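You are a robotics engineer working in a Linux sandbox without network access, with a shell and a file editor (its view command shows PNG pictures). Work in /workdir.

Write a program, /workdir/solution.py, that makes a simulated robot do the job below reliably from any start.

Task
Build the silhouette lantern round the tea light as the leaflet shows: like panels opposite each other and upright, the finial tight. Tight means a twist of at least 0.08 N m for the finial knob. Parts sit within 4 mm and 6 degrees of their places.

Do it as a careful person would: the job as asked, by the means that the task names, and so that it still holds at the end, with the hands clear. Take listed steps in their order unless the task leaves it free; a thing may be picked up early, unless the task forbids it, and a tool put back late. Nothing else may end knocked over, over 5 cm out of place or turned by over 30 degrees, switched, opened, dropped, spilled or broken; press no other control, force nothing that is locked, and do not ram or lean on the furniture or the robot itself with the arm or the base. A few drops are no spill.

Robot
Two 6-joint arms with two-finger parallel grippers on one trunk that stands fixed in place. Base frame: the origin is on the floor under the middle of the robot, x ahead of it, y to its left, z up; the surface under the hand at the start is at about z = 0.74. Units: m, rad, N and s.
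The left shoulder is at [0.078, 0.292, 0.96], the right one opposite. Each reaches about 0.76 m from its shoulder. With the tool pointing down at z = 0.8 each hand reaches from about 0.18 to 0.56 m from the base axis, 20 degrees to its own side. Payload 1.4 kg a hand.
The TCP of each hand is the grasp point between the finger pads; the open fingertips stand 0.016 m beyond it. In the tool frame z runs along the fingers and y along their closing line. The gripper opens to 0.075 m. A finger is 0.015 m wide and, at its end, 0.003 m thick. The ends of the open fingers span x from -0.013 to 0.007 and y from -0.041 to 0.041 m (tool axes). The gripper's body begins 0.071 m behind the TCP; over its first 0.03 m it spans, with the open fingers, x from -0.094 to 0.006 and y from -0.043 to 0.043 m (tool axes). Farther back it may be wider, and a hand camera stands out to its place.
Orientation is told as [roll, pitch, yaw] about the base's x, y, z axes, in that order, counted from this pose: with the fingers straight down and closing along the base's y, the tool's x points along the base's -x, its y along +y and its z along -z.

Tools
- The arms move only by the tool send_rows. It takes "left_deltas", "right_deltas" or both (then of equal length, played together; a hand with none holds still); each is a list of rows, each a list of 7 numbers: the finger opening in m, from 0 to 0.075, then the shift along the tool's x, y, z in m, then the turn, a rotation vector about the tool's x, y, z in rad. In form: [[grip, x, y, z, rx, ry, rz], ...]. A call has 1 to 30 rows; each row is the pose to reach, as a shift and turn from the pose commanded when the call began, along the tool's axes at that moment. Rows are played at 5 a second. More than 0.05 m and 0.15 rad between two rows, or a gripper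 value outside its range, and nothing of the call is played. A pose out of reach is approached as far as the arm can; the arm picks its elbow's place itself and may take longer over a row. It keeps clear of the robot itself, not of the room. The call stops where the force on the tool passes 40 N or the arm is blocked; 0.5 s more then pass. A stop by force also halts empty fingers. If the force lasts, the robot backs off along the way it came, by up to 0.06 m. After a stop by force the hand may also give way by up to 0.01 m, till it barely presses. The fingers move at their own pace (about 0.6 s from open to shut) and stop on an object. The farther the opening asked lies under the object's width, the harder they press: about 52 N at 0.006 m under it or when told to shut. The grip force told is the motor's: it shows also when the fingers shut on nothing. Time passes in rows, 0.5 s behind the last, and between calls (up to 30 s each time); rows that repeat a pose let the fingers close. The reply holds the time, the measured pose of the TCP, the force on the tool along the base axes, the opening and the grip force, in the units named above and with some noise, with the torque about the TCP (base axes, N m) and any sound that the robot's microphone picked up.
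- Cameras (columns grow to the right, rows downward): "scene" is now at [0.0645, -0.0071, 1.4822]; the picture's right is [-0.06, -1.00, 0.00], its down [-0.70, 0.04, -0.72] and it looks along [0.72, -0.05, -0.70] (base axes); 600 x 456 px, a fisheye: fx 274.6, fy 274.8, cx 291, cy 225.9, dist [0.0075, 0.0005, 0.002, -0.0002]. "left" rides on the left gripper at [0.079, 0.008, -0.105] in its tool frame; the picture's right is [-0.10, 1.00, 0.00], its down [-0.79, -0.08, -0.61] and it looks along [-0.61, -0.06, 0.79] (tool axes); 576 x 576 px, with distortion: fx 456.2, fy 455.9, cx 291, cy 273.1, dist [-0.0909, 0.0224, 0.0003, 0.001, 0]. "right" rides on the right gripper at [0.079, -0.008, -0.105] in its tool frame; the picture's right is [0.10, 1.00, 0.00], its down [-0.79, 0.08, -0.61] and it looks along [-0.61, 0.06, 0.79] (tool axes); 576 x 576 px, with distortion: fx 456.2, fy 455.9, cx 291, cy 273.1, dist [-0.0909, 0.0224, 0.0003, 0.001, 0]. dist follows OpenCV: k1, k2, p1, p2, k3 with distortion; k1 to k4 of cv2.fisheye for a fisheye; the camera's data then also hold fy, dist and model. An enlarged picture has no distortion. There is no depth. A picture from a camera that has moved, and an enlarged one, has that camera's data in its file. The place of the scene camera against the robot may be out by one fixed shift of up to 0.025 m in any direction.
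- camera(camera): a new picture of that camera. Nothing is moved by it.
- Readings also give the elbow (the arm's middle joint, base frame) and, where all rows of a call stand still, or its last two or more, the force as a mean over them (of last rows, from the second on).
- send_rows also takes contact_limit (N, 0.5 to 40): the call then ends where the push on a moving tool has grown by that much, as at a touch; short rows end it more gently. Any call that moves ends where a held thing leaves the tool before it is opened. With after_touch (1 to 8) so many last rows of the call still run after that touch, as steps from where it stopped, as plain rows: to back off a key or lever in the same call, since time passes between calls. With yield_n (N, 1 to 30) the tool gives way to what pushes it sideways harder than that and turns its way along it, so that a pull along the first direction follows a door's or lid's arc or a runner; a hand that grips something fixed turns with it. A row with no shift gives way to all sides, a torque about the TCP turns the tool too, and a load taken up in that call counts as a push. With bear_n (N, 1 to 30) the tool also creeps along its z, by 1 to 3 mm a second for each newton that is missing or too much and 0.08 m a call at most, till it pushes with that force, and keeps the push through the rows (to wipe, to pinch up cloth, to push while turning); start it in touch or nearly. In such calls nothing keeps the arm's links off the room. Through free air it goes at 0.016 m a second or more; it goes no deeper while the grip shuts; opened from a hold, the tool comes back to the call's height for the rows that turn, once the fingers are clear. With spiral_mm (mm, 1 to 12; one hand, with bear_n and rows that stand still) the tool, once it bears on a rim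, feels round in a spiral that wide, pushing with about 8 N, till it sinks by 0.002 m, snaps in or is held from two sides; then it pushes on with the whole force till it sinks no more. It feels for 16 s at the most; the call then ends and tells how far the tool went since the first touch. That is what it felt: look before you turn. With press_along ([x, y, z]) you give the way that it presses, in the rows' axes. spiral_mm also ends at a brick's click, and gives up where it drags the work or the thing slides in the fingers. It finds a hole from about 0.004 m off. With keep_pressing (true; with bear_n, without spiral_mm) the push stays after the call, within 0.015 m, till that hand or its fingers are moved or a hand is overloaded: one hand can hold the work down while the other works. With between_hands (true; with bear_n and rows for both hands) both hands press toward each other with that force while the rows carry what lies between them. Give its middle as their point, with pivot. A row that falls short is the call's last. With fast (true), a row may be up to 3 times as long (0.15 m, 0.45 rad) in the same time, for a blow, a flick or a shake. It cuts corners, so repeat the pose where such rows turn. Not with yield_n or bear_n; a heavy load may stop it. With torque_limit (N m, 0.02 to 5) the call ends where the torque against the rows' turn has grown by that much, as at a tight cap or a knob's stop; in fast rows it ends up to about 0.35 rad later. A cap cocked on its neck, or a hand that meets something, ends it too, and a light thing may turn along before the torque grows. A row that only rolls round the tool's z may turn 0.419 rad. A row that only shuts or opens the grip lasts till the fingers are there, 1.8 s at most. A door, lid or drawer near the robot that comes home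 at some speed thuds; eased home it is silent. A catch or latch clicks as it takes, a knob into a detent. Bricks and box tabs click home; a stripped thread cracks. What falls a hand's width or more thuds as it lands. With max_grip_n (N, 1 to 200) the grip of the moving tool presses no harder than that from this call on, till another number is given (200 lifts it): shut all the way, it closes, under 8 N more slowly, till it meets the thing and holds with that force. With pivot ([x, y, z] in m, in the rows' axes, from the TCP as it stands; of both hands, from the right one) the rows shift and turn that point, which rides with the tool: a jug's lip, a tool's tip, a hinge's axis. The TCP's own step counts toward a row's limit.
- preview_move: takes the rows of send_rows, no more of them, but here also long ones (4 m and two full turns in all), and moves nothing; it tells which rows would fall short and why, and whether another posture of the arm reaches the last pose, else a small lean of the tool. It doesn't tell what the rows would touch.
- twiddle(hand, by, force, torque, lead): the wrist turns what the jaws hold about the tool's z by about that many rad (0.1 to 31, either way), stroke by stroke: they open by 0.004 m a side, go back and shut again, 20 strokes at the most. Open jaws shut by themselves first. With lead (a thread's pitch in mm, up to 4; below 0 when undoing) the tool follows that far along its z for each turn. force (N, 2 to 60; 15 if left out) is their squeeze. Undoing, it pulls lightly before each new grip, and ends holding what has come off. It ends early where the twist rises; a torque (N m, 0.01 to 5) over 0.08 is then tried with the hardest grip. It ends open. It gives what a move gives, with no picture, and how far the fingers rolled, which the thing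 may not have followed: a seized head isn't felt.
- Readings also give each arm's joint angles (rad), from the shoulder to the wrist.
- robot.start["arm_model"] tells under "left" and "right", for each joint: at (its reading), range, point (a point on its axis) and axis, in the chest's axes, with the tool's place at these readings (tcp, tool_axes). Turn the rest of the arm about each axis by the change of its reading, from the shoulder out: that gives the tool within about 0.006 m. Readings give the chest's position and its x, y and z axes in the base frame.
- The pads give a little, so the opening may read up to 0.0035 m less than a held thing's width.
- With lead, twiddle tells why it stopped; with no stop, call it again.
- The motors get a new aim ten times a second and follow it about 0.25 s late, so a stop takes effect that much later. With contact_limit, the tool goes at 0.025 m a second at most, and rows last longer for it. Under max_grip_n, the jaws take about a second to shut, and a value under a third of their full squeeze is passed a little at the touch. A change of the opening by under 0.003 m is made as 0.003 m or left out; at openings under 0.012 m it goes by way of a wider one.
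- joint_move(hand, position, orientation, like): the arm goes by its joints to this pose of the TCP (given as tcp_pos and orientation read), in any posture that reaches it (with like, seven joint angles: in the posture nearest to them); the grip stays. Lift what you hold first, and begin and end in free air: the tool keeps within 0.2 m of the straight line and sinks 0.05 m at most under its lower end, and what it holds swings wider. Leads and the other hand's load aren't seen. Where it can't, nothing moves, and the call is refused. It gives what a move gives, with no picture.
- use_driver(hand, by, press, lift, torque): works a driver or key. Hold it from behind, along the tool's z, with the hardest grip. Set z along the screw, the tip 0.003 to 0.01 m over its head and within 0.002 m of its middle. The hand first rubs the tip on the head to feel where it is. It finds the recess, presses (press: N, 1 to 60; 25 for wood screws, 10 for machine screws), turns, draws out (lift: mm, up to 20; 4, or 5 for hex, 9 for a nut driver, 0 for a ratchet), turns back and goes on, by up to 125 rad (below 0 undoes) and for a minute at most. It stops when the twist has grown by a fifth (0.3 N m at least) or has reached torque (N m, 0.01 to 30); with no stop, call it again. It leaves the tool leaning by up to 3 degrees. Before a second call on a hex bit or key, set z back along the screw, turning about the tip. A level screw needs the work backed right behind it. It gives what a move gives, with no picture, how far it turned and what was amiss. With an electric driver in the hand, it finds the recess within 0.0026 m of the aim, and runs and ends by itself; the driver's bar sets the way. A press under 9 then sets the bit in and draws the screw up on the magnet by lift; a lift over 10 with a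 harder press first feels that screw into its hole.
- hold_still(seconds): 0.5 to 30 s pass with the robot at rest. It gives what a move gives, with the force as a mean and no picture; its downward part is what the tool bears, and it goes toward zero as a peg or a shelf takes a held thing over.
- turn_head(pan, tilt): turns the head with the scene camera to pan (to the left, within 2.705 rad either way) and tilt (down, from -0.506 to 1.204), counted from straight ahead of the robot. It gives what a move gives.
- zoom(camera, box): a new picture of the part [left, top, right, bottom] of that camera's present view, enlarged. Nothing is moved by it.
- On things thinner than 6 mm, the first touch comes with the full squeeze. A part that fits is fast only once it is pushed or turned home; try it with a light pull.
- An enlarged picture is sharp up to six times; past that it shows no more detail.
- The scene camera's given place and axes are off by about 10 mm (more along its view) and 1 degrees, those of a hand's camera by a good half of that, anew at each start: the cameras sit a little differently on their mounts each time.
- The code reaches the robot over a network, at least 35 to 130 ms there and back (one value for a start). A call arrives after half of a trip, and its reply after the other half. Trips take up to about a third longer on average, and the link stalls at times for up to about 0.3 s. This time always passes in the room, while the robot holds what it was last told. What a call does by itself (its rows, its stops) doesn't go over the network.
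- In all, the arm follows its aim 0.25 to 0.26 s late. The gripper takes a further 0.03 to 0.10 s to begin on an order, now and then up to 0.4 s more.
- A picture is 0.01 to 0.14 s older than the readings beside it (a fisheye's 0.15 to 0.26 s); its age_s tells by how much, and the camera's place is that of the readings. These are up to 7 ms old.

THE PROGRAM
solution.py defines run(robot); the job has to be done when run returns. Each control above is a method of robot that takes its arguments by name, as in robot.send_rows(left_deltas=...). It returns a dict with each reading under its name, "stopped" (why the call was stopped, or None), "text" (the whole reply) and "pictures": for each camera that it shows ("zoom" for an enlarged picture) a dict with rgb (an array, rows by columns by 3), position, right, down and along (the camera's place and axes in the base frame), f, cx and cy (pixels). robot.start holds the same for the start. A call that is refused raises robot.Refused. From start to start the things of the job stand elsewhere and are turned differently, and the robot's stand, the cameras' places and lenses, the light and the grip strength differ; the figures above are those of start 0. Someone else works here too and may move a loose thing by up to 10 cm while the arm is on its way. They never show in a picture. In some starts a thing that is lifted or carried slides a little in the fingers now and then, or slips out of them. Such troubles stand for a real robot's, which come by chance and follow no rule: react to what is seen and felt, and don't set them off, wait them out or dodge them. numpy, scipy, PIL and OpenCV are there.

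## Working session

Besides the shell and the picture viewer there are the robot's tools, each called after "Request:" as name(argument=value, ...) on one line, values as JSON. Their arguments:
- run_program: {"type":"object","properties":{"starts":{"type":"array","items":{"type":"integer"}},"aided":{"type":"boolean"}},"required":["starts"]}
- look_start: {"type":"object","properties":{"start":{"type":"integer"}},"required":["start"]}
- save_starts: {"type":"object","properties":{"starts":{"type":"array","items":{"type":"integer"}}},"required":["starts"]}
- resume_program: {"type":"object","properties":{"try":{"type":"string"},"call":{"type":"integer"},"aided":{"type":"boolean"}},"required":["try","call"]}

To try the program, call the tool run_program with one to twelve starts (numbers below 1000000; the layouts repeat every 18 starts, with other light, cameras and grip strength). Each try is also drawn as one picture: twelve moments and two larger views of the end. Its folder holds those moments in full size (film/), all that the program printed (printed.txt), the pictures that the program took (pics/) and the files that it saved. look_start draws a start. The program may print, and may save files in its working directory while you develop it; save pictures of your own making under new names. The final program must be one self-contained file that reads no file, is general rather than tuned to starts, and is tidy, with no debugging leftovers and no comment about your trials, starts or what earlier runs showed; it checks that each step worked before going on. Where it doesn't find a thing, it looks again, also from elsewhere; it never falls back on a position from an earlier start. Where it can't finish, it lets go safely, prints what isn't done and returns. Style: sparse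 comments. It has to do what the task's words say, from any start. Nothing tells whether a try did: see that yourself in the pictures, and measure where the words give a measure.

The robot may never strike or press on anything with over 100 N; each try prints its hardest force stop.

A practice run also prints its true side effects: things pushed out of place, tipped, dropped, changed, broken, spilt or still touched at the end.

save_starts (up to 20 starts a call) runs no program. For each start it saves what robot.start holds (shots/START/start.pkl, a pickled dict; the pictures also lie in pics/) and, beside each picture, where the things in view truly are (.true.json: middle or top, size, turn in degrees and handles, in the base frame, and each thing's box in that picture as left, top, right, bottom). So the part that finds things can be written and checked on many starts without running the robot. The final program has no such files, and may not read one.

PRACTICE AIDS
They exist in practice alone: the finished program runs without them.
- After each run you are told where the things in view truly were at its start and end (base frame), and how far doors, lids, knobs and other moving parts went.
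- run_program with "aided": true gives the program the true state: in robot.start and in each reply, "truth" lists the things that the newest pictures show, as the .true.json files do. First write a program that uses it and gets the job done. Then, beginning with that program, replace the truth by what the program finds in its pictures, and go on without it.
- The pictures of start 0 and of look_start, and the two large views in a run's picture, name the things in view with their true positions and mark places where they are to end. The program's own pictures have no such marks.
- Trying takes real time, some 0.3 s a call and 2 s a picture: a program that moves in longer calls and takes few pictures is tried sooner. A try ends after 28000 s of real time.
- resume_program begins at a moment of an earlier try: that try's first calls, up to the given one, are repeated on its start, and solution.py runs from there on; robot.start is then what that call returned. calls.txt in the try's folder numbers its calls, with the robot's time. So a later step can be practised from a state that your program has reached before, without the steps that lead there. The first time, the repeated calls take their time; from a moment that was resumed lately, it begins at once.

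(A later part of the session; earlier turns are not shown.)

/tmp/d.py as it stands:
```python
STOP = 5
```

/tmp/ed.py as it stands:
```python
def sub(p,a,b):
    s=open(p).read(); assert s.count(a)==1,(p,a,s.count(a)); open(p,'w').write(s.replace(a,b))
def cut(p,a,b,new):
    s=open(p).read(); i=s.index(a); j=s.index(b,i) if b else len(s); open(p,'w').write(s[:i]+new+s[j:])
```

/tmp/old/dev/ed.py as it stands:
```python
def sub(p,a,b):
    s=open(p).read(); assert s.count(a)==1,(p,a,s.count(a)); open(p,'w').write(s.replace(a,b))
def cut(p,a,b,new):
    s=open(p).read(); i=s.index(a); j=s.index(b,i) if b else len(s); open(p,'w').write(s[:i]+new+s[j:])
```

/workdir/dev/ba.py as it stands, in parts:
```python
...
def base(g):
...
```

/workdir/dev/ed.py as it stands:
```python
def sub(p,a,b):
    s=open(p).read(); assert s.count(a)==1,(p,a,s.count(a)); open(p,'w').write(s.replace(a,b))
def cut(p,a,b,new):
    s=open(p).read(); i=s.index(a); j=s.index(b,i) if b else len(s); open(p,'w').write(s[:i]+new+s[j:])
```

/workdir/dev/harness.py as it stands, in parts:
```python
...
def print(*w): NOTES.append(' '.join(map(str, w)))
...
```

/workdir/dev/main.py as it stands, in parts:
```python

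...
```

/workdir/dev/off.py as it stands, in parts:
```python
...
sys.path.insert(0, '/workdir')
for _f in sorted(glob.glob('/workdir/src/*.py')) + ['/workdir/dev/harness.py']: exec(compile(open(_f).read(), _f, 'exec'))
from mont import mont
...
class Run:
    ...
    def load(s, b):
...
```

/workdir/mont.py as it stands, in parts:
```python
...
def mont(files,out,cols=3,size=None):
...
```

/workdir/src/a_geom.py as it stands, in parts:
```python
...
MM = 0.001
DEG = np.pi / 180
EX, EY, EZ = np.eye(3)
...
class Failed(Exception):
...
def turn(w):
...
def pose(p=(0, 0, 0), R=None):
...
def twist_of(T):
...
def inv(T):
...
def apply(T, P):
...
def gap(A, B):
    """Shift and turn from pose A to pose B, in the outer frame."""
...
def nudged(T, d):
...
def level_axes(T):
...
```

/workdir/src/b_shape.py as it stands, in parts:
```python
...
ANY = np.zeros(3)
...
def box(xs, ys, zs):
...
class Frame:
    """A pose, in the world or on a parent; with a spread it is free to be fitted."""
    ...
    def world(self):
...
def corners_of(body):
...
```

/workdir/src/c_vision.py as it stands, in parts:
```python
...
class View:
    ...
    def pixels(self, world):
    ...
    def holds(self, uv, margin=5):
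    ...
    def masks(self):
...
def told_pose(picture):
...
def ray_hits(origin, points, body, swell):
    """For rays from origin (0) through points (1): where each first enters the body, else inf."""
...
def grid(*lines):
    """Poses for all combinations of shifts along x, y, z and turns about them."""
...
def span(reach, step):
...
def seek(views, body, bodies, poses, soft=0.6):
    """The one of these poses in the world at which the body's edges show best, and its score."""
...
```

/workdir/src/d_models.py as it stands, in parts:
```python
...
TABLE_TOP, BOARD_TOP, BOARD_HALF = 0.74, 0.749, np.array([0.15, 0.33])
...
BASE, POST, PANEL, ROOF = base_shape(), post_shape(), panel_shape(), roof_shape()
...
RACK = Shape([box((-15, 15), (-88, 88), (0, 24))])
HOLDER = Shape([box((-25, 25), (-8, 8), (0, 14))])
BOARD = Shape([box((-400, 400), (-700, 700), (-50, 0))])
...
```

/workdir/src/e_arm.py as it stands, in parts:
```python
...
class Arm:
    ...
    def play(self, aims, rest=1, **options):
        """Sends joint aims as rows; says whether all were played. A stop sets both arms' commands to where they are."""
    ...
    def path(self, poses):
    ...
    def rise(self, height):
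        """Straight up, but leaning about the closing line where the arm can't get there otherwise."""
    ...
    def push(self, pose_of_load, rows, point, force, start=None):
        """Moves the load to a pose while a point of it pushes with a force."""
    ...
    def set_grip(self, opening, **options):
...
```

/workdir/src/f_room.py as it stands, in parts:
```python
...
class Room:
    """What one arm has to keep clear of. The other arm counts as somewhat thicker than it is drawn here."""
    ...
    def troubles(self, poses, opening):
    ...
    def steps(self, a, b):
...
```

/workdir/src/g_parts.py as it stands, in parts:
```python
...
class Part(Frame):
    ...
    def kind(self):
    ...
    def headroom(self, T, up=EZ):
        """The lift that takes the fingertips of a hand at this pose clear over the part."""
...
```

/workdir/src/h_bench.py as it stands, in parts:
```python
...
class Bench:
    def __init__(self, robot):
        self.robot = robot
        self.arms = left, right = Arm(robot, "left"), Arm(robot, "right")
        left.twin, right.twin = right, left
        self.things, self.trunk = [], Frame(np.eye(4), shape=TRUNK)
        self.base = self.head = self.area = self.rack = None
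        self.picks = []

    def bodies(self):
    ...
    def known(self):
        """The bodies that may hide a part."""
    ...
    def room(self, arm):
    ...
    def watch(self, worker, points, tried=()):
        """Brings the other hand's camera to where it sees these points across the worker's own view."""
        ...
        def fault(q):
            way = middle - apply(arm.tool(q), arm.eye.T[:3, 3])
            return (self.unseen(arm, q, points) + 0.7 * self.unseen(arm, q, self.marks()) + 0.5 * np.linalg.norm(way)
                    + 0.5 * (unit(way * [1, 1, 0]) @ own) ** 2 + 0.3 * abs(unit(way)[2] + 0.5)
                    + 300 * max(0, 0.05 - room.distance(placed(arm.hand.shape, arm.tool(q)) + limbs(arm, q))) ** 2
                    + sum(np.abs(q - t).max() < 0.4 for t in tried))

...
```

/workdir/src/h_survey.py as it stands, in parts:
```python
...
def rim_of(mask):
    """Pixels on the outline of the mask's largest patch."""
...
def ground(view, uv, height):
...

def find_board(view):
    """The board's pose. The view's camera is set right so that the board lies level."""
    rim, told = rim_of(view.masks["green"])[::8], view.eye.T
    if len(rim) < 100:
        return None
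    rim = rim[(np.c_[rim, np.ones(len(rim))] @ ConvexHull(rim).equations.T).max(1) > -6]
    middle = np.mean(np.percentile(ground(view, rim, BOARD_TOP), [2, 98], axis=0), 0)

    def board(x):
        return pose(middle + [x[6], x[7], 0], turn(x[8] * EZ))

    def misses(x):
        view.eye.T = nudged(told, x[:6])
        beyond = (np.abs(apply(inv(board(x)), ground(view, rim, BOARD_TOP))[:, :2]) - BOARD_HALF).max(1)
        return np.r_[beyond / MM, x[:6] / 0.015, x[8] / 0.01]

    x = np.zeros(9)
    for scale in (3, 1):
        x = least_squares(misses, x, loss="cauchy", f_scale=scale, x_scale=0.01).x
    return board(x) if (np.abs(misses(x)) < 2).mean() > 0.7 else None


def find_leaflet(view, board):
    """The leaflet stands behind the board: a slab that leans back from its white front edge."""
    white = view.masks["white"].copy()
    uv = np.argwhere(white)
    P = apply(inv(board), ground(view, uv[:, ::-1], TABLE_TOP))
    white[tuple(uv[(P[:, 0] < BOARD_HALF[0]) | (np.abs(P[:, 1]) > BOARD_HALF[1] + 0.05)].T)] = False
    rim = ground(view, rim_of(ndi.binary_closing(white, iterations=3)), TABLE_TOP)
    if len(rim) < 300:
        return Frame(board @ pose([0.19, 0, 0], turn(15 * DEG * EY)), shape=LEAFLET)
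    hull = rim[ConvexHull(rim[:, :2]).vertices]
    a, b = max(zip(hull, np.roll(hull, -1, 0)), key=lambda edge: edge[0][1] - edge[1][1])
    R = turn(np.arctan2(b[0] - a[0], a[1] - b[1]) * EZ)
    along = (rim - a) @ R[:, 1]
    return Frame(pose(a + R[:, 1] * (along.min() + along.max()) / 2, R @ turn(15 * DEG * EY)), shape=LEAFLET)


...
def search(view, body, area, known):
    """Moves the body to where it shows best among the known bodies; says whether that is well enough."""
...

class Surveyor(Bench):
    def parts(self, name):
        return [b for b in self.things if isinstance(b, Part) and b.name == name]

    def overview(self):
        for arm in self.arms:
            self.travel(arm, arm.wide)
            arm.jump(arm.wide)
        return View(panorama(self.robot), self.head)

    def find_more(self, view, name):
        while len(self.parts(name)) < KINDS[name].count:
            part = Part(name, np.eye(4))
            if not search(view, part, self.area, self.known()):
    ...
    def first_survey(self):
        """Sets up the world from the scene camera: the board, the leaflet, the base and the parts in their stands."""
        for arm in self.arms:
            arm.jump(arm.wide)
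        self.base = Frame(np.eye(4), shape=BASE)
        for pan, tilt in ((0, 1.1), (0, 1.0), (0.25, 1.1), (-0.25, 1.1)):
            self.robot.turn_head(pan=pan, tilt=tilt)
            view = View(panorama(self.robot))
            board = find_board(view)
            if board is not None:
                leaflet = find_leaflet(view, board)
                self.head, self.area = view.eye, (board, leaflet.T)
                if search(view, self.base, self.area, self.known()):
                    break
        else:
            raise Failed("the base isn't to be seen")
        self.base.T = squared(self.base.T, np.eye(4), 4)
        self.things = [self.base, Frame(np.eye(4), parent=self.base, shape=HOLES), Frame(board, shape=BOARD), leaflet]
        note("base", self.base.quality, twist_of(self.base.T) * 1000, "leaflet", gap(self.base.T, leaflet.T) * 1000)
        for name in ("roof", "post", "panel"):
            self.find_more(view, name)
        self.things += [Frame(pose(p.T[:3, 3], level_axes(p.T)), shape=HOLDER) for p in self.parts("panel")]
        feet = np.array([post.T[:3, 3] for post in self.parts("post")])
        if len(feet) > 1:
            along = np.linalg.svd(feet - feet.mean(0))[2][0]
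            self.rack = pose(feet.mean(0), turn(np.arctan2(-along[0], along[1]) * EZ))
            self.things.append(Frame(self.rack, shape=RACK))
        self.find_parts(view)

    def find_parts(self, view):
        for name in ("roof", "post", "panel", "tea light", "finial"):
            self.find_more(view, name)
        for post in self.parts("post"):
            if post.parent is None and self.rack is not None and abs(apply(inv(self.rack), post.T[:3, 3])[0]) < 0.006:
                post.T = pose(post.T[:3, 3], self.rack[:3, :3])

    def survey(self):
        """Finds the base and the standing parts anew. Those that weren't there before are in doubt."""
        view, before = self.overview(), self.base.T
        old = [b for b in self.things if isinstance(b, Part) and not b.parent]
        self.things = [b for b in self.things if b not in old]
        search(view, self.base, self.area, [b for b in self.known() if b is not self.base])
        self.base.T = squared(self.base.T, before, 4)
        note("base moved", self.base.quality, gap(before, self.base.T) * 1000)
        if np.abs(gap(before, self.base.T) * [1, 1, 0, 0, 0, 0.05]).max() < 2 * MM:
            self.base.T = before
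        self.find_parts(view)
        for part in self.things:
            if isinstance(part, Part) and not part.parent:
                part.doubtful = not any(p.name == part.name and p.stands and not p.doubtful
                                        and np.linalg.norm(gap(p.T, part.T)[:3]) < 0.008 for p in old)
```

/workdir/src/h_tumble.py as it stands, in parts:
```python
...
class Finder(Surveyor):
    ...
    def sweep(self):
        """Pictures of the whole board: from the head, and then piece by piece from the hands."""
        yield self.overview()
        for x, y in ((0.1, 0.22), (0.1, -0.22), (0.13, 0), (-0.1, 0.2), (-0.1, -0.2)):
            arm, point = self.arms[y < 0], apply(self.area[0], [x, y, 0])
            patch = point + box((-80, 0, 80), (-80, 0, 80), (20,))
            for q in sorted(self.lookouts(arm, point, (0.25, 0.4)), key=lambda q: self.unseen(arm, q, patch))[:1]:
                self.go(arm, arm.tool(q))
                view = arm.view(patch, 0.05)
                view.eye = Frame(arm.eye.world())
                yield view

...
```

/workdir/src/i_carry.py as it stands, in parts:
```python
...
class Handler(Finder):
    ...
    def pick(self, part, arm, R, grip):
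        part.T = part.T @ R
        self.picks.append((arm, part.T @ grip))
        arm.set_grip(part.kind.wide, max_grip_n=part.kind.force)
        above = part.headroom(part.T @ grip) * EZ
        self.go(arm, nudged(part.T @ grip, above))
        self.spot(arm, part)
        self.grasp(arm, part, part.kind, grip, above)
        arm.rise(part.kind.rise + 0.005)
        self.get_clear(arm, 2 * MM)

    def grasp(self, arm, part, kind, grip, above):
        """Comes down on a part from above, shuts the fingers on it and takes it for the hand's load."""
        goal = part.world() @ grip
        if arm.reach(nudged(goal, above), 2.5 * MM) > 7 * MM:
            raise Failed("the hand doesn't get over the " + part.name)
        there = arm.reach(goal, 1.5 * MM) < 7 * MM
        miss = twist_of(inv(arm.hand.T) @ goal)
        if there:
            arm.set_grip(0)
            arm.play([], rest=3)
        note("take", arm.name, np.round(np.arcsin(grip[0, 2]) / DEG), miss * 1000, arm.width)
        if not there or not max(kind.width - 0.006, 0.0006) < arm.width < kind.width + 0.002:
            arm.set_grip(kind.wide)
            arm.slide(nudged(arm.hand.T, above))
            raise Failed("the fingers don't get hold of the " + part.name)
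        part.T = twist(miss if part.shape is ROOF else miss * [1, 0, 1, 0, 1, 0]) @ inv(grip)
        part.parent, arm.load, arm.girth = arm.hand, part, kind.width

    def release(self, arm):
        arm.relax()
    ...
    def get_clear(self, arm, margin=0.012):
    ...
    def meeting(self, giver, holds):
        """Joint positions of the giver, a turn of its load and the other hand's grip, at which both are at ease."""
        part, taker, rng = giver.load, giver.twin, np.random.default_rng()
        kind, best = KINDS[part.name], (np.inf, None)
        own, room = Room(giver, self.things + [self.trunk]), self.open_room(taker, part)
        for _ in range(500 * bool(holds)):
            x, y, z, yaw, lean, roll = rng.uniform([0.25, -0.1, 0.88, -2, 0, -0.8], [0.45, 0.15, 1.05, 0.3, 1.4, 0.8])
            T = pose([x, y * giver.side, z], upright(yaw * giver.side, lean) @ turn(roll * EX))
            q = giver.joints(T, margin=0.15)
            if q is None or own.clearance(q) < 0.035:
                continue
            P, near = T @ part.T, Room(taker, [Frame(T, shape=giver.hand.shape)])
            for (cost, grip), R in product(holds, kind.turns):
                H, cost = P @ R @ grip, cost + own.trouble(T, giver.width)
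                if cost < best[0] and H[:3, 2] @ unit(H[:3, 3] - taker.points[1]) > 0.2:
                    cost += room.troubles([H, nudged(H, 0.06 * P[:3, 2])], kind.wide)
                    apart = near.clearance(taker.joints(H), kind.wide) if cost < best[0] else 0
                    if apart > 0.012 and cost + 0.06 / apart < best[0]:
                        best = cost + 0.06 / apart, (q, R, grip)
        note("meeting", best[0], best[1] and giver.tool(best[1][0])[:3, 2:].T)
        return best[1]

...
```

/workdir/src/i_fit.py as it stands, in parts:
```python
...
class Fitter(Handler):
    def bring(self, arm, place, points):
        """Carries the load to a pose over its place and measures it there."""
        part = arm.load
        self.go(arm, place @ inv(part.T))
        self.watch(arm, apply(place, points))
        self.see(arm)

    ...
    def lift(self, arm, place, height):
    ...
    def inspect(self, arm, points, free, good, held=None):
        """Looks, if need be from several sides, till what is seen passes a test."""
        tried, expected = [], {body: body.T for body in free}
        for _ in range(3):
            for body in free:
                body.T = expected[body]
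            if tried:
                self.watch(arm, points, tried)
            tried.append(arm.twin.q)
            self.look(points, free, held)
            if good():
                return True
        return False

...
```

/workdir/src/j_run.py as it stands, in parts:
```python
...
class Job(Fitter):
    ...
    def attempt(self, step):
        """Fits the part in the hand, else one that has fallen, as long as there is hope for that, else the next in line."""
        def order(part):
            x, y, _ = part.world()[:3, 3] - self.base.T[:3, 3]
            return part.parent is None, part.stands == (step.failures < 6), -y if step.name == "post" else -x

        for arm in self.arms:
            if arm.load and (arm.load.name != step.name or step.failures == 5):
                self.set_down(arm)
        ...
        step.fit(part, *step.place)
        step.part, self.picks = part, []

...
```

View /tmp/a.png

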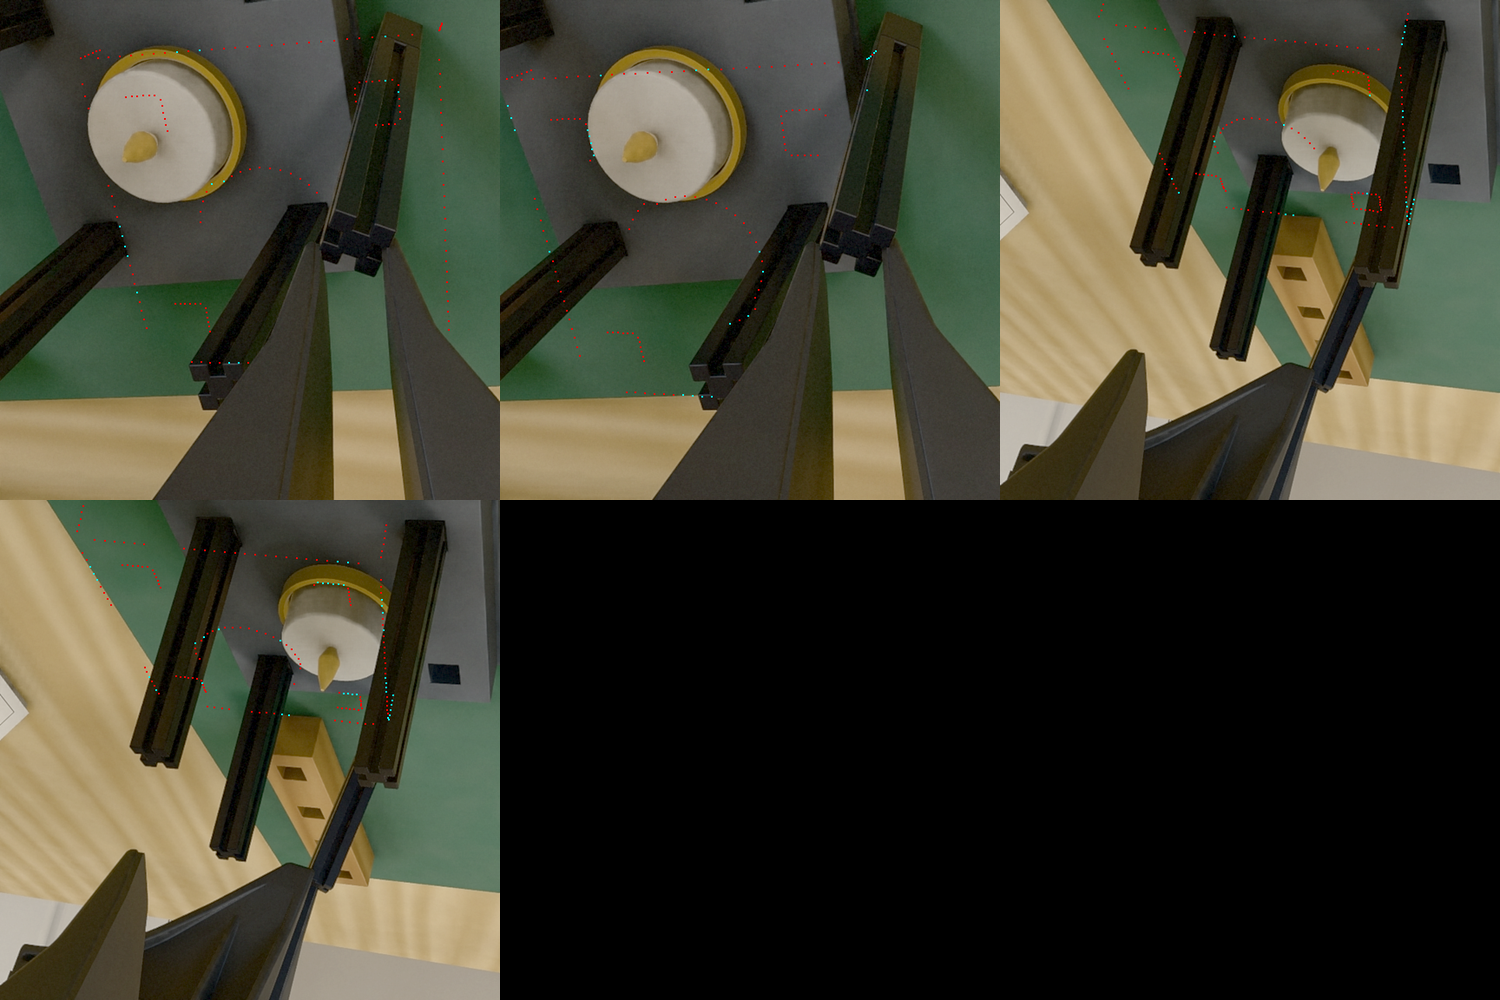

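```bash
cd /workdir && cat > /tmp/e1.py <<'EOF'
import sys; sys.path.insert(0,'/workdir/dev')
from ed import *
S='/workdir/src/'
sub(S+'i_carry.py','''        self.grasp(arm, part, part.kind, grip, above)
        arm.rise(part.kind.rise + 0.005)
        self.get_clear(arm, 2 * MM)
''','''        self.grasp(arm, part, part.kind, grip, above)
        start = part.world()
        arm.rise(part.kind.rise + 0.005)
        if part.shape in (POST, PANEL) and not part.lying:
            self.follow_slide(arm, np.linalg.norm(above) - 0.006)
            if gap(start, part.world())[2] < part.kind.rise - 0.02:
                arm.push(nudged(part.world(), (gap(part.world(), start)[2] - 0.002) * EZ), 6, ANY, -EZ, ANY)
                self.release(arm)
                raise Failed("the %s hasn't come out of its stand" % part.name)
        self.get_clear(arm, 2 * MM)

    def follow_slide(self, arm, most):
        """Finds how far the load has slid down between the fingers, if that is far."""
        part, held, found = arm.load, arm.load.T, []
        view = arm.view(np.r_[corners_of(part), corners_of(part) - most * EZ], 0.01)
        near = grid(span(0.006, 0.0015), span(0.003, 0.0015), span(0.003, 0.0015), [0], span(0.04, 0.02), [0])
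        for slide in np.arange(0, most, 0.007):
            part.T = held @ pose(-slide * EZ)
            T, score = seek([view], part, self.known(), part.world() @ near)
            found.append((score, inv(arm.hand.T) @ T) if slide > 0.01 else (score + 0.04, held))
        note("slide", np.array([f[0] for f in found]))
        part.T = max(found, key=lambda f: f[0])[1]
''')
EOF
python3 /tmp/e1.py
cat > dev/t15.py <<'EOF'
from dev.off import *
import re
out=[]
def note(*w): out.append(w)
for name in sys.argv[1:]:
    r=Run(name)
    lines=open(r.dir+'/notes.txt').read().split('\n')
    for k,l in enumerate(lines):
        if ' take ' in l and 'watch' in lines[k+1]:
            i=int(re.search(r' f(\d+) ',lines[k+1]).group(1))
            for j in (i,i+1,i+2):
                views,bodies,reach,kw=r.load(r.fits[j])
                held=[b for b in bodies if isinstance(b,Part) and b.parent is views[0].eye.parent and b.shape in (POST,PANEL)]
                if held and len(views)==1: break
            else: continue
            part=held[0]
            class A: pass
            a=A(); a.load=part; a.hand=part.parent; a.view=lambda *x: views[0]
            h=A(); h.known=lambda: bodies
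            T0=part.T
            Handler.follow_slide(h,a,part.headroom(a.hand.T)-.006)
            s=out[-1][1]; print(name[-2:],views[0].meta['call'],part.name,'margin %.2f'%(s[:2].max()-s[2:].max()),np.round(s,2), 'SLID %.0f'%(1000*twist_of(inv(T0)@part.T)[2]) if part.T is not T0 else '')
EOF
PYTHONPATH=/workdir OMP_NUM_THREADS=1 python3 dev/t15.py 035_start90 035_start91 035_start92 035_start93 035_start94 035_start95 035_start97 035_start98 035_start99 2>&1 | sort -k5 -n | head -24
```

```text
      ~~~^^^^
    s=out[-1][1]; print(name[-2:],views[0].meta['call'],part.name,'margin %.2f'%(s[:2].max()-s[2:].max()),np.round(s,2), 'SLID %.0f'%(1000*twist_of(inv(T0)@part.T)[2]) if part.T is not T0 else '')
  File "/workdir/dev/t15.py", line 22, in <module>
IndexError: list index out of range
Traceback (most recent call last):
```

```bash
cd /workdir && sed -i 's/^def note(\*w): out.append(w)/import dev.off as O; O.note=lambda *w: out.append(w)/' dev/t15.py && PYTHONPATH=/workdir OMP_NUM_THREADS=1 python3 dev/t15.py 035_start90 035_start91 035_start92 035_start93 035_start94 035_start95 035_start97 035_start98 035_start99 > /tmp/o.txt 2>&1; wc -l /tmp/o.txt; sort -k5 -n /tmp/o.txt | head -24
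```

```text
57 /tmp/o.txt
90 183 post margin -0.07 [0.51 0.54 0.59 0.61 0.56 0.5  0.48 0.44] SLID -20
94 144 post margin -0.02 [0.66 0.69 0.61 0.67 0.71 0.71 0.7  0.68] SLID -25
90 216 post margin -0.01 [0.72 0.76 0.74 0.77 0.66 0.63 0.58 0.56] SLID -19
94 319 panel margin 0.00 [0.59 0.61 0.61 0.6  0.57 0.54 0.51] 
97 257 post margin 0.01 [0.77 0.72 0.57 0.7  0.77 0.7  0.61] 
94 359 panel margin 0.02 [0.73 0.75 0.73 0.71 0.66 0.63 0.6 ] 
92 296 panel margin 0.03 [0.65 0.66 0.63 0.61 0.59 0.55 0.51] 
94 267 panel margin 0.03 [0.61 0.66 0.63 0.61 0.57 0.54 0.52] 
95 232 panel margin 0.03 [0.7  0.71 0.68 0.68 0.67 0.65] 
99 203 post margin 0.03 [0.7  0.72 0.69 0.63 0.69 0.66 0.58 0.52] 
95 275 panel margin 0.05 [0.71 0.71 0.66 0.63 0.62 0.6  0.59] 
95 319 panel margin 0.05 [0.71 0.75 0.7  0.68 0.64 0.64] 
92 248 panel margin 0.06 [0.7  0.74 0.68 0.64 0.61 0.6 ] 
92 347 panel margin 0.06 [0.73 0.73 0.68 0.67 0.67 0.67] 
97 291 panel margin 0.06 [0.72 0.74 0.68 0.65 0.62 0.58 0.54] 
97 381 panel margin 0.06 [0.78 0.81 0.75 0.73 0.71 0.68 0.63] 
90 303 panel margin 0.07 [0.71 0.69 0.64 0.59 0.58 0.56 0.53] 
97 137 post margin 0.07 [0.95 0.92 0.89 0.79 0.59 0.6  0.56 0.55] 
97 333 panel margin 0.07 [0.7  0.73 0.66 0.65 0.64 0.6  0.57] 
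99 242 panel margin 0.07 [0.71 0.71 0.64 0.62 0.58 0.53] 
99 281 panel margin 0.07 [0.67 0.67 0.6  0.6  0.57 0.54 0.5 ] 
91 212 post margin 0.08 [0.28 0.25 0.17 0.16 0.17 0.19 0.19 0.2 ] 
97 220 post margin 0.08 [0.7  0.57 0.42 0.55 0.56 0.62 0.58] 
99 479 panel margin 0.08 [0.78 0.78 0.71 0.68 0.65 0.58 0.51] 
```

```bash
cd /workdir && cat > dev/t15.py <<'EOF'
from dev.off import *
import re
ims=[]
for name in sys.argv[1:]:
    r=Run(name)
    lines=open(r.dir+'/notes.txt').read().split('\n')
    for k,l in enumerate(lines):
        if ' take ' in l and 'watch' in lines[k+1]:
            i=int(re.search(r' f(\d+) ',lines[k+1]).group(1))
            for j in (i,i+1,i+2):
                views,bodies,reach,kw=r.load(r.fits[j])
                held=[b for b in bodies if isinstance(b,Part) and b.parent is views[0].eye.parent and b.shape in (POST,)]
                if held and len(views)==1: break
            else: continue
            part=held[0]; view=views[0]
            most=part.headroom(part.parent.T)-.011
            P=apply(part.world(), (0.108-np.arange(0,most,.002))[:,None]*EZ)
            uv=view.pixels(P); at=np.clip(uv.astype(int),0,view.size-1)
            s=''.join('#' if view.masks['black'][y,x] else '.' if h else ' ' for (x,y),h in zip(at,view.holds(uv,0)))
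            print(name[-2:],view.meta['call'],s)
            im=Image.fromarray((255*(view.rgb/255)**.6).astype(np.uint8)); d=ImageDraw.Draw(im)
            for x,y in uv: d.ellipse([x-2,y-2,x+2,y+2],fill=(255,0,0))
            ims.append(np.array(im))
mont(ims[:15],'/tmp/a.png',5,330)
EOF
PYTHONPATH=/workdir OMP_NUM_THREADS=1 python3 dev/t15.py 035_start90 035_start91 035_start92 035_start93 035_start94 035_start95 035_start97 035_start98 035_start99 2>&1 | column -c 160
```

```text
bash: column: command not found
```

View /tmp/a.png

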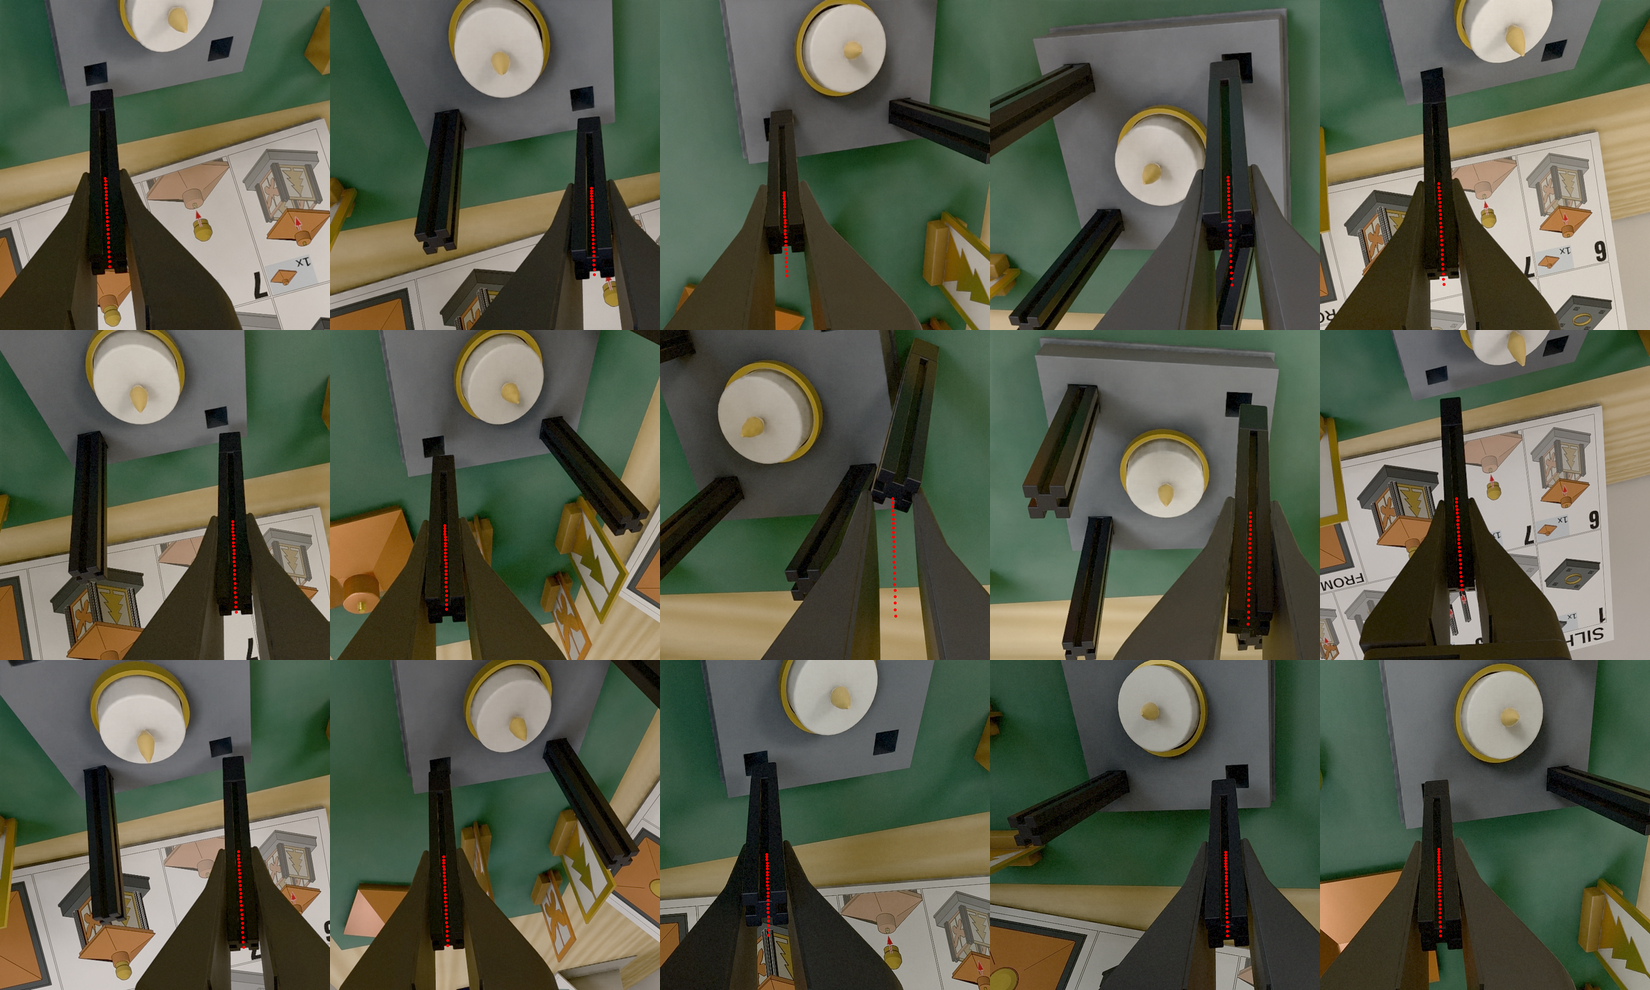

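```bash
cd /workdir && cat > /tmp/e1.py <<'EOF'
import sys; sys.path.insert(0,'/workdir/dev')
from ed import *
S='/workdir/src/'
cut(S+'h_survey.py','def find_board(view):','def find_leaflet','''def find_board(view, doubt):
    """The board's pose. The view's camera is set right, within this doubt (m, rad), so that the board lies level."""
    rim, told = rim_of(view.masks["green"])[::8], view.eye.T
    if len(rim) < 100:
        return None
    rim = rim[(np.c_[rim, np.ones(len(rim))] @ ConvexHull(rim).equations.T).max(1) > -6]
    spots = ground(view, rim, BOARD_TOP)
    axes = min((turn(a * EZ) for a in span(np.pi / 2, DEG)), key=lambda R: np.ptp(spots @ R[:, 0]))
    guess = pose(axes @ np.mean(np.percentile(spots @ axes, [2, 98], axis=0), 0), axes)

    def board(x):
        return guess @ pose([x[6], x[7], 0], turn(x[8] * EZ))

    def misses(x):
        view.eye.T = nudged(told, x[:6] * doubt)
        beyond = (np.abs(apply(inv(board(x)), ground(view, rim, BOARD_TOP))[:, :2]) - BOARD_HALF).max(1)
        return np.r_[beyond / MM, x[:6]]

    x = np.zeros(9)
    for scale in (3, 1):
        x = least_squares(misses, x, loss="cauchy", f_scale=scale, x_scale=[1] * 6 + [0.01] * 3).x
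    return board(x) if (np.abs(misses(x)) < 2).mean() > 0.7 else None


''')
sub(S+'h_survey.py','board = find_board(view)\n','board = find_board(view, 0.015)\n')
sub(S+'h_survey.py','''                leaflet = find_leaflet(view, board)
                self.head, self.area = view.eye, (board, leaflet.T)
''','''                self.head, self.board, self.leaflet = view.eye, Frame(board, shape=BOARD), find_leaflet(view, board)
''')
sub(S+'h_survey.py','''Frame(board, shape=BOARD), leaflet]
        note("base", self.base.quality, twist_of(self.base.T) * 1000, "leaflet", gap(self.base.T, leaflet.T) * 1000)''','''self.board, self.leaflet]
        note("base", self.base.quality, twist_of(self.base.T) * 1000, "leaflet", gap(self.base.T, self.leaflet.T) * 1000)''')
sub(S+'h_survey.py','''        self.things += [Frame(pose(p.T[:3, 3], level_axes(p.T)), shape=HOLDER) for p in self.parts("panel")]
''','''        for panel in self.parts("panel"):
            self.things.append(Frame(inv(board) @ pose(panel.T[:3, 3], level_axes(panel.T)), parent=self.board, shape=HOLDER))
''')
sub(S+'h_survey.py','''            self.rack = pose(feet.mean(0), turn(np.arctan2(-along[0], along[1]) * EZ))
            self.things.append(Frame(self.rack, shape=RACK))
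''','''            rack = pose(feet.mean(0), turn(np.arctan2(-along[0], along[1]) * EZ))
            self.things.append(Frame(inv(board) @ rack, parent=self.board, shape=RACK))
''')
sub(S+'h_survey.py','''        for post in self.parts("post"):
            if post.parent is None and self.rack is not None and abs(apply(inv(self.rack), post.T[:3, 3])[0]) < 0.006:
                post.T = pose(post.T[:3, 3], self.rack[:3, :3])
''','''        for post, rack in product(self.parts("post"), [b.world() for b in self.things if b.shape is RACK]):
            if post.parent is None and abs(apply(inv(rack), post.T[:3, 3])[0]) < 0.006:
                post.T = pose(post.T[:3, 3], rack[:3, :3])
''')
sub(S+'h_survey.py','''        """Finds the base and the standing parts anew. Those that weren't there before are in doubt."""
        view, before = self.overview(), self.base.T
''','''        """Finds the board, the base and the standing parts anew. Those that weren't there before are in doubt."""
        view, before = self.overview(), self.base.T
        board = find_board(view, 0)
        if board is not None:
            note("board moved", gap(self.board.T, board) * 1000)
            self.board.T = board
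''')
sub(S+'h_survey.py','''class Surveyor(Bench):
''','''class Surveyor(Bench):
    @property
    def area(self):
        return self.board.T, self.leaflet.T

''')
sub(S+'h_bench.py','''        self.base = self.head = self.area = self.rack = None
        self.picks = []
''','''        self.base = self.head = self.board = self.leaflet = None
        self.picks, self.watches = [], []
''')
for f in ('h_tumble.py','i_carry.py'):
    s=open(S+f).read(); s=s.replace('self.area[0]','self.board.T'); open(S+f,'w').write(s)
sub(S+'h_bench.py','+ sum(np.abs(q - t).max() < 0.4 for t in tried))','+ 0.2 * sum(np.abs(q - t).max() < 0.4 for t in tried))')
sub(S+'i_fit.py','''        """Carries the load to a pose over its place and measures it there."""''','''        """Carries the load to a pose over its place and measures it there; after vain tries, from another side."""''')
sub(S+'i_fit.py','''        self.watch(arm, apply(place, points))
''','''        self.watch(arm, apply(place, points), self.watches)
        self.watches.append(arm.twin.q)
''')
sub(S+'i_fit.py','self.watch(arm, points, tried)','self.watch(arm, points, 5 * tried)')
sub(S+'j_run.py','step.part, self.picks = part, []','step.part, self.picks, self.watches = part, [], []')
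EOF
python3 /tmp/e1.py; grep -n "self.rack\|\.area" src/*.py | wc -l
cat > /tmp/t.py <<'EOF'
from dev.off import *
for d in sorted(glob.glob('runs/035_start*'))+sorted(glob.glob('runs/032_start*')):
    if not os.path.exists(d+'/log.pkl'): continue
    r=Run(os.path.basename(d)); out=[]
    ps=sorted(glob.glob(d+'/pano*.png'), key=lambda f:int(f.split('pano')[-1][:-4]))
    eye=None
    for f in ps[:5]:
        n=int(f.split('pano')[-1][:-4]); tile=r.meta[n]
        lens=[e for e in r.log[:n+1] if e[0]=='camera'][-1][2]['pictures']['scene']; E=told_pose(lens)
        P=apply(inv(E), box((150,720),(-540,540),(750,))); low=(P[:,:2]/P[:,2:]).min(0)
        v=View(dict(tile,rgb=np.array(Image.open(f).convert('RGB')),f=1250.,cx=-low[0]*1250,cy=-low[1]*1250),eye)
        b=find_board(v,0 if eye else .015)
        if eye is None: eye=v.eye; b0=b; out.append(twist_of(b)[[0,1,5]]*1000)
        else: out.append(None if b is None else gap(b0,b)[[0,1,5]]*1000)
    print(d[5:],*[None if o is None else np.round(o,1) for o in out])
EOF
PYTHONPATH=/workdir OMP_NUM_THREADS=1 python3 /tmp/t.py
```

```text
4
035_start90 [345.1  28.8   2.7]
035_start91 [395.   39.1  -8.1] [-30.7 -26.6  88.9] [-30.7 -26.8  88.7] [-30.7 -26.6  88.9] [-30.7 -26.5  88.7]
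035_start92 [451.7  35.3  -4.4]
035_start93 [353.4  58.3  -9.7]
035_start94 [344.5 -80.7   6.5]
035_start95 [338.2  82.2  11.1]
035_start97 [ 408.1 -119.7   -0.5] [ 0.  -0.3 -0.2]
035_start98 [330.2 -18.6  -3.8]
035_start99 [348.   31.8 -12. ]
032_start76 [344.7 -69.6  -4.9] [ 0.  -0.2  0.1] [ 0.  -0.3  0. ] [ 0.  -0.  -0.2] [-0.1  0.2 -0.2]
032_start83 [408.6 -58.2   1. ] [0.  0.2 0. ] [0. 0. 0.] [-0.   0.3  0.1] [ 0.   0.2 -0.1]
032_start86 [327.6 -18.    7.8] [0.  0.2 0.3] [0.  0.4 0.1] [0.  0.5 0. ] [0.  0.2 0.3]
032_start87 [350.7 -59.1  10.3] [ 0.  -0.   0.1] [ 0.  -0.  -0.1] [ 0.  -0.   0.2] [-0.  0. -0.]
```

```bash
cd /workdir && cat > /tmp/e1.py <<'EOF'
import sys; sys.path.insert(0,'/workdir/dev')
from ed import *
S='/workdir/src/'
sub(S+'h_survey.py','''            self.board.T = board
''','''            self.base.T, self.board.T = board @ inv(self.board.T) @ self.base.T, board
''')
sub(S+'i_carry.py','''            P, near = T @ part.T, Room(taker, [Frame(T, shape=giver.hand.shape)])
''','''            P, hand = T @ part.T, Frame(T, shape=giver.hand.shape)
            near, axis = Room(taker, [hand]), apply(P, np.linspace(0, part.height, 12)[:, None] * EZ)
''')
sub(S+'i_carry.py','''                    cost += room.troubles([H, nudged(H, 0.06 * P[:3, 2])], kind.wide)
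''','''                    hover = nudged(H, 0.06 * P[:3, 2])
                    hits = ray_hits(apply(hover, taker.eye.T[:3, 3]), axis, hand, 6 * MM)
                    cost += room.troubles([H, hover], kind.wide) + 5 * np.mean(hits < (np.inf if part.shape.black else 1)) ** 2
''')
sub(S+'i_carry.py','''        """Joint positions of the giver, a turn of its load and the other hand's grip, at which both are at ease."""''',
'''        """Joint positions of the giver, a turn of its load and the other hand's grip, at which both are at ease
        and the part shows apart from the giver's hand."""''')
EOF
python3 /tmp/e1.py
cat > dev/slide.py <<'EOF'

# dev only: the fingers slide up the load at the start of its lift. SLIDE: {step: mm}
SLIDE = {}
_rise = Arm.rise
_slide_attempt = Job.attempt
NOW = [0]
def _attempt_noting(s, step):
    NOW[0] = s.steps.index(step); return _slide_attempt(s, step)
Job.attempt = _attempt_noting
def _sliding_rise(s, height):
    if s.load and NOW[0] in SLIDE:
        d = SLIDE.pop(NOW[0]) * MM; part, s.load = s.load, None
        s.set_grip(part.kind.width + .005); _rise(s, d); s.set_grip(0); s.play([], rest=3); s.load = part; note('SLID', d, s.width)
        height -= d
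    return _rise(s, height)
Arm.rise = _sliding_rise
EOF
echo "SLIDE.update({1:38, 2:28, 3:17, 5:24, 6:15})
STOP=9" > /tmp/d.py; ./build.sh dev/slide.py /tmp/d.py dev/main.py
```

```text
2654 solution.py
```

Request:
run_program(starts=[96,91])

```text
start 96: the program ran to its end; ended at 1312 s after 697 calls; force stops 0; side effects: none; picture: runs/036_start96/film.png
truly, at the start (base frame, m): battery tea light middle [0.369, 0.085, 0.766], turned -98.0 degrees; corner post middle [0.527, 0.298, 0.803], turned -90.0 degrees; corner post middle [0.527, 0.253, 0.803], turned -90.0 degrees; corner post middle [0.527, 0.208, 0.803], turned -90.0 degrees; corner post middle [0.527, 0.163, 0.803], turned -90.0 degrees; fir tree panel middle [0.555, -0.12, 0.792], turned -90.0 degrees; butterfly panel middle [0.555, -0.22, 0.792], turned -90.0 degrees; fir tree panel middle [0.465, -0.22, 0.792], turned -90.0 degrees; butterfly panel middle [0.465, -0.12, 0.792], turned -90.0 degrees; lantern roof middle [0.38, -0.116, 0.776], turned -52.0 degrees; finial knob middle [0.384, 0.289, 0.764], turned 16.0 degrees; pendant box middle [0.472, -0.66, 0.749], turned -86.0 degrees
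truly, at the end (base frame, m): battery tea light middle [0.471, 0.03, 0.792], turned 157.0 degrees; corner post middle [0.508, -0.006, 0.809], turned 0.0 degrees; corner post middle [0.508, 0.066, 0.809], turned -90.0 degrees; corner post middle [0.436, -0.006, 0.809], turned 90.0 degrees; corner post middle [0.436, 0.066, 0.809], turned 90.0 degrees; fir tree panel middle [0.508, 0.031, 0.818], turned -89.0 degrees; butterfly panel middle [0.472, 0.067, 0.818], turned -180.0 degrees; fir tree panel middle [0.436, 0.03, 0.818], turned -91.0 degrees; butterfly panel middle [0.472, -0.006, 0.818], turned -180.0 degrees; lantern roof middle [0.38, -0.116, 0.776], turned -52.0 degrees; finial knob middle [0.384, 0.289, 0.764], turned 16.0 degrees; pendant box middle [0.472, -0.66, 0.749], turned -86.0 degrees
 695 f345 STOP

start 91: the program ran to its end; ended at 1000 s after 557 calls; force stops 0; side effects: none; picture: runs/036_start91/film.png
truly, at the start (base frame, m): battery tea light middle [0.335, 0.122, 0.766], turned 175.0 degrees; corner post middle [0.477, 0.297, 0.803], turned -90.0 degrees; corner post middle [0.477, 0.252, 0.803], turned -90.0 degrees; corner post middle [0.477, 0.207, 0.803], turned -90.0 degrees; corner post middle [0.477, 0.162, 0.803], turned -90.0 degrees; fir tree panel middle [0.505, -0.12, 0.792], turned -90.0 degrees; butterfly panel middle [0.505, -0.22, 0.792], turned -90.0 degrees; fir tree panel middle [0.415, -0.22, 0.792], turned -90.0 degrees; butterfly panel middle [0.415, -0.12, 0.792], turned -90.0 degrees; lantern roof middle [0.316, -0.115, 0.776], turned 6.0 degrees; finial knob middle [0.283, 0.01, 0.764], turned 174.0 degrees; pendant box middle [0.422, -0.66, 0.749], turned -86.0 degrees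; wax tin middle [0.512, -0.66, 0.748], turned -90.0 degrees
truly, at the end (base frame, m): corner post middle [0.458, -0.006, 0.809], turned 0.0 degrees; corner post middle [0.458, 0.066, 0.809], turned 0.0 degrees; corner post middle [0.386, -0.006, 0.809], turned 90.0 degrees; corner post middle [0.387, 0.066, 0.809], turned 0.0 degrees; fir tree panel middle [0.458, 0.03, 0.818], turned -90.0 degrees; butterfly panel middle [0.423, 0.066, 0.818], turned -180.0 degrees; fir tree panel middle [0.387, 0.03, 0.818], turned -91.0 degrees; butterfly panel middle [0.422, -0.006, 0.818], turned 180.0 degrees; lantern roof middle [0.316, -0.115, 0.776], turned 5.0 degrees; finial knob middle [0.283, 0.01, 0.764], turned 174.0 degrees; pendant box middle [0.422, -0.66, 0.749], turned -86.0 degrees; wax tin middle [0.512, -0.66, 0.748], turned -90.0 degrees
 554 f315 STOP
```

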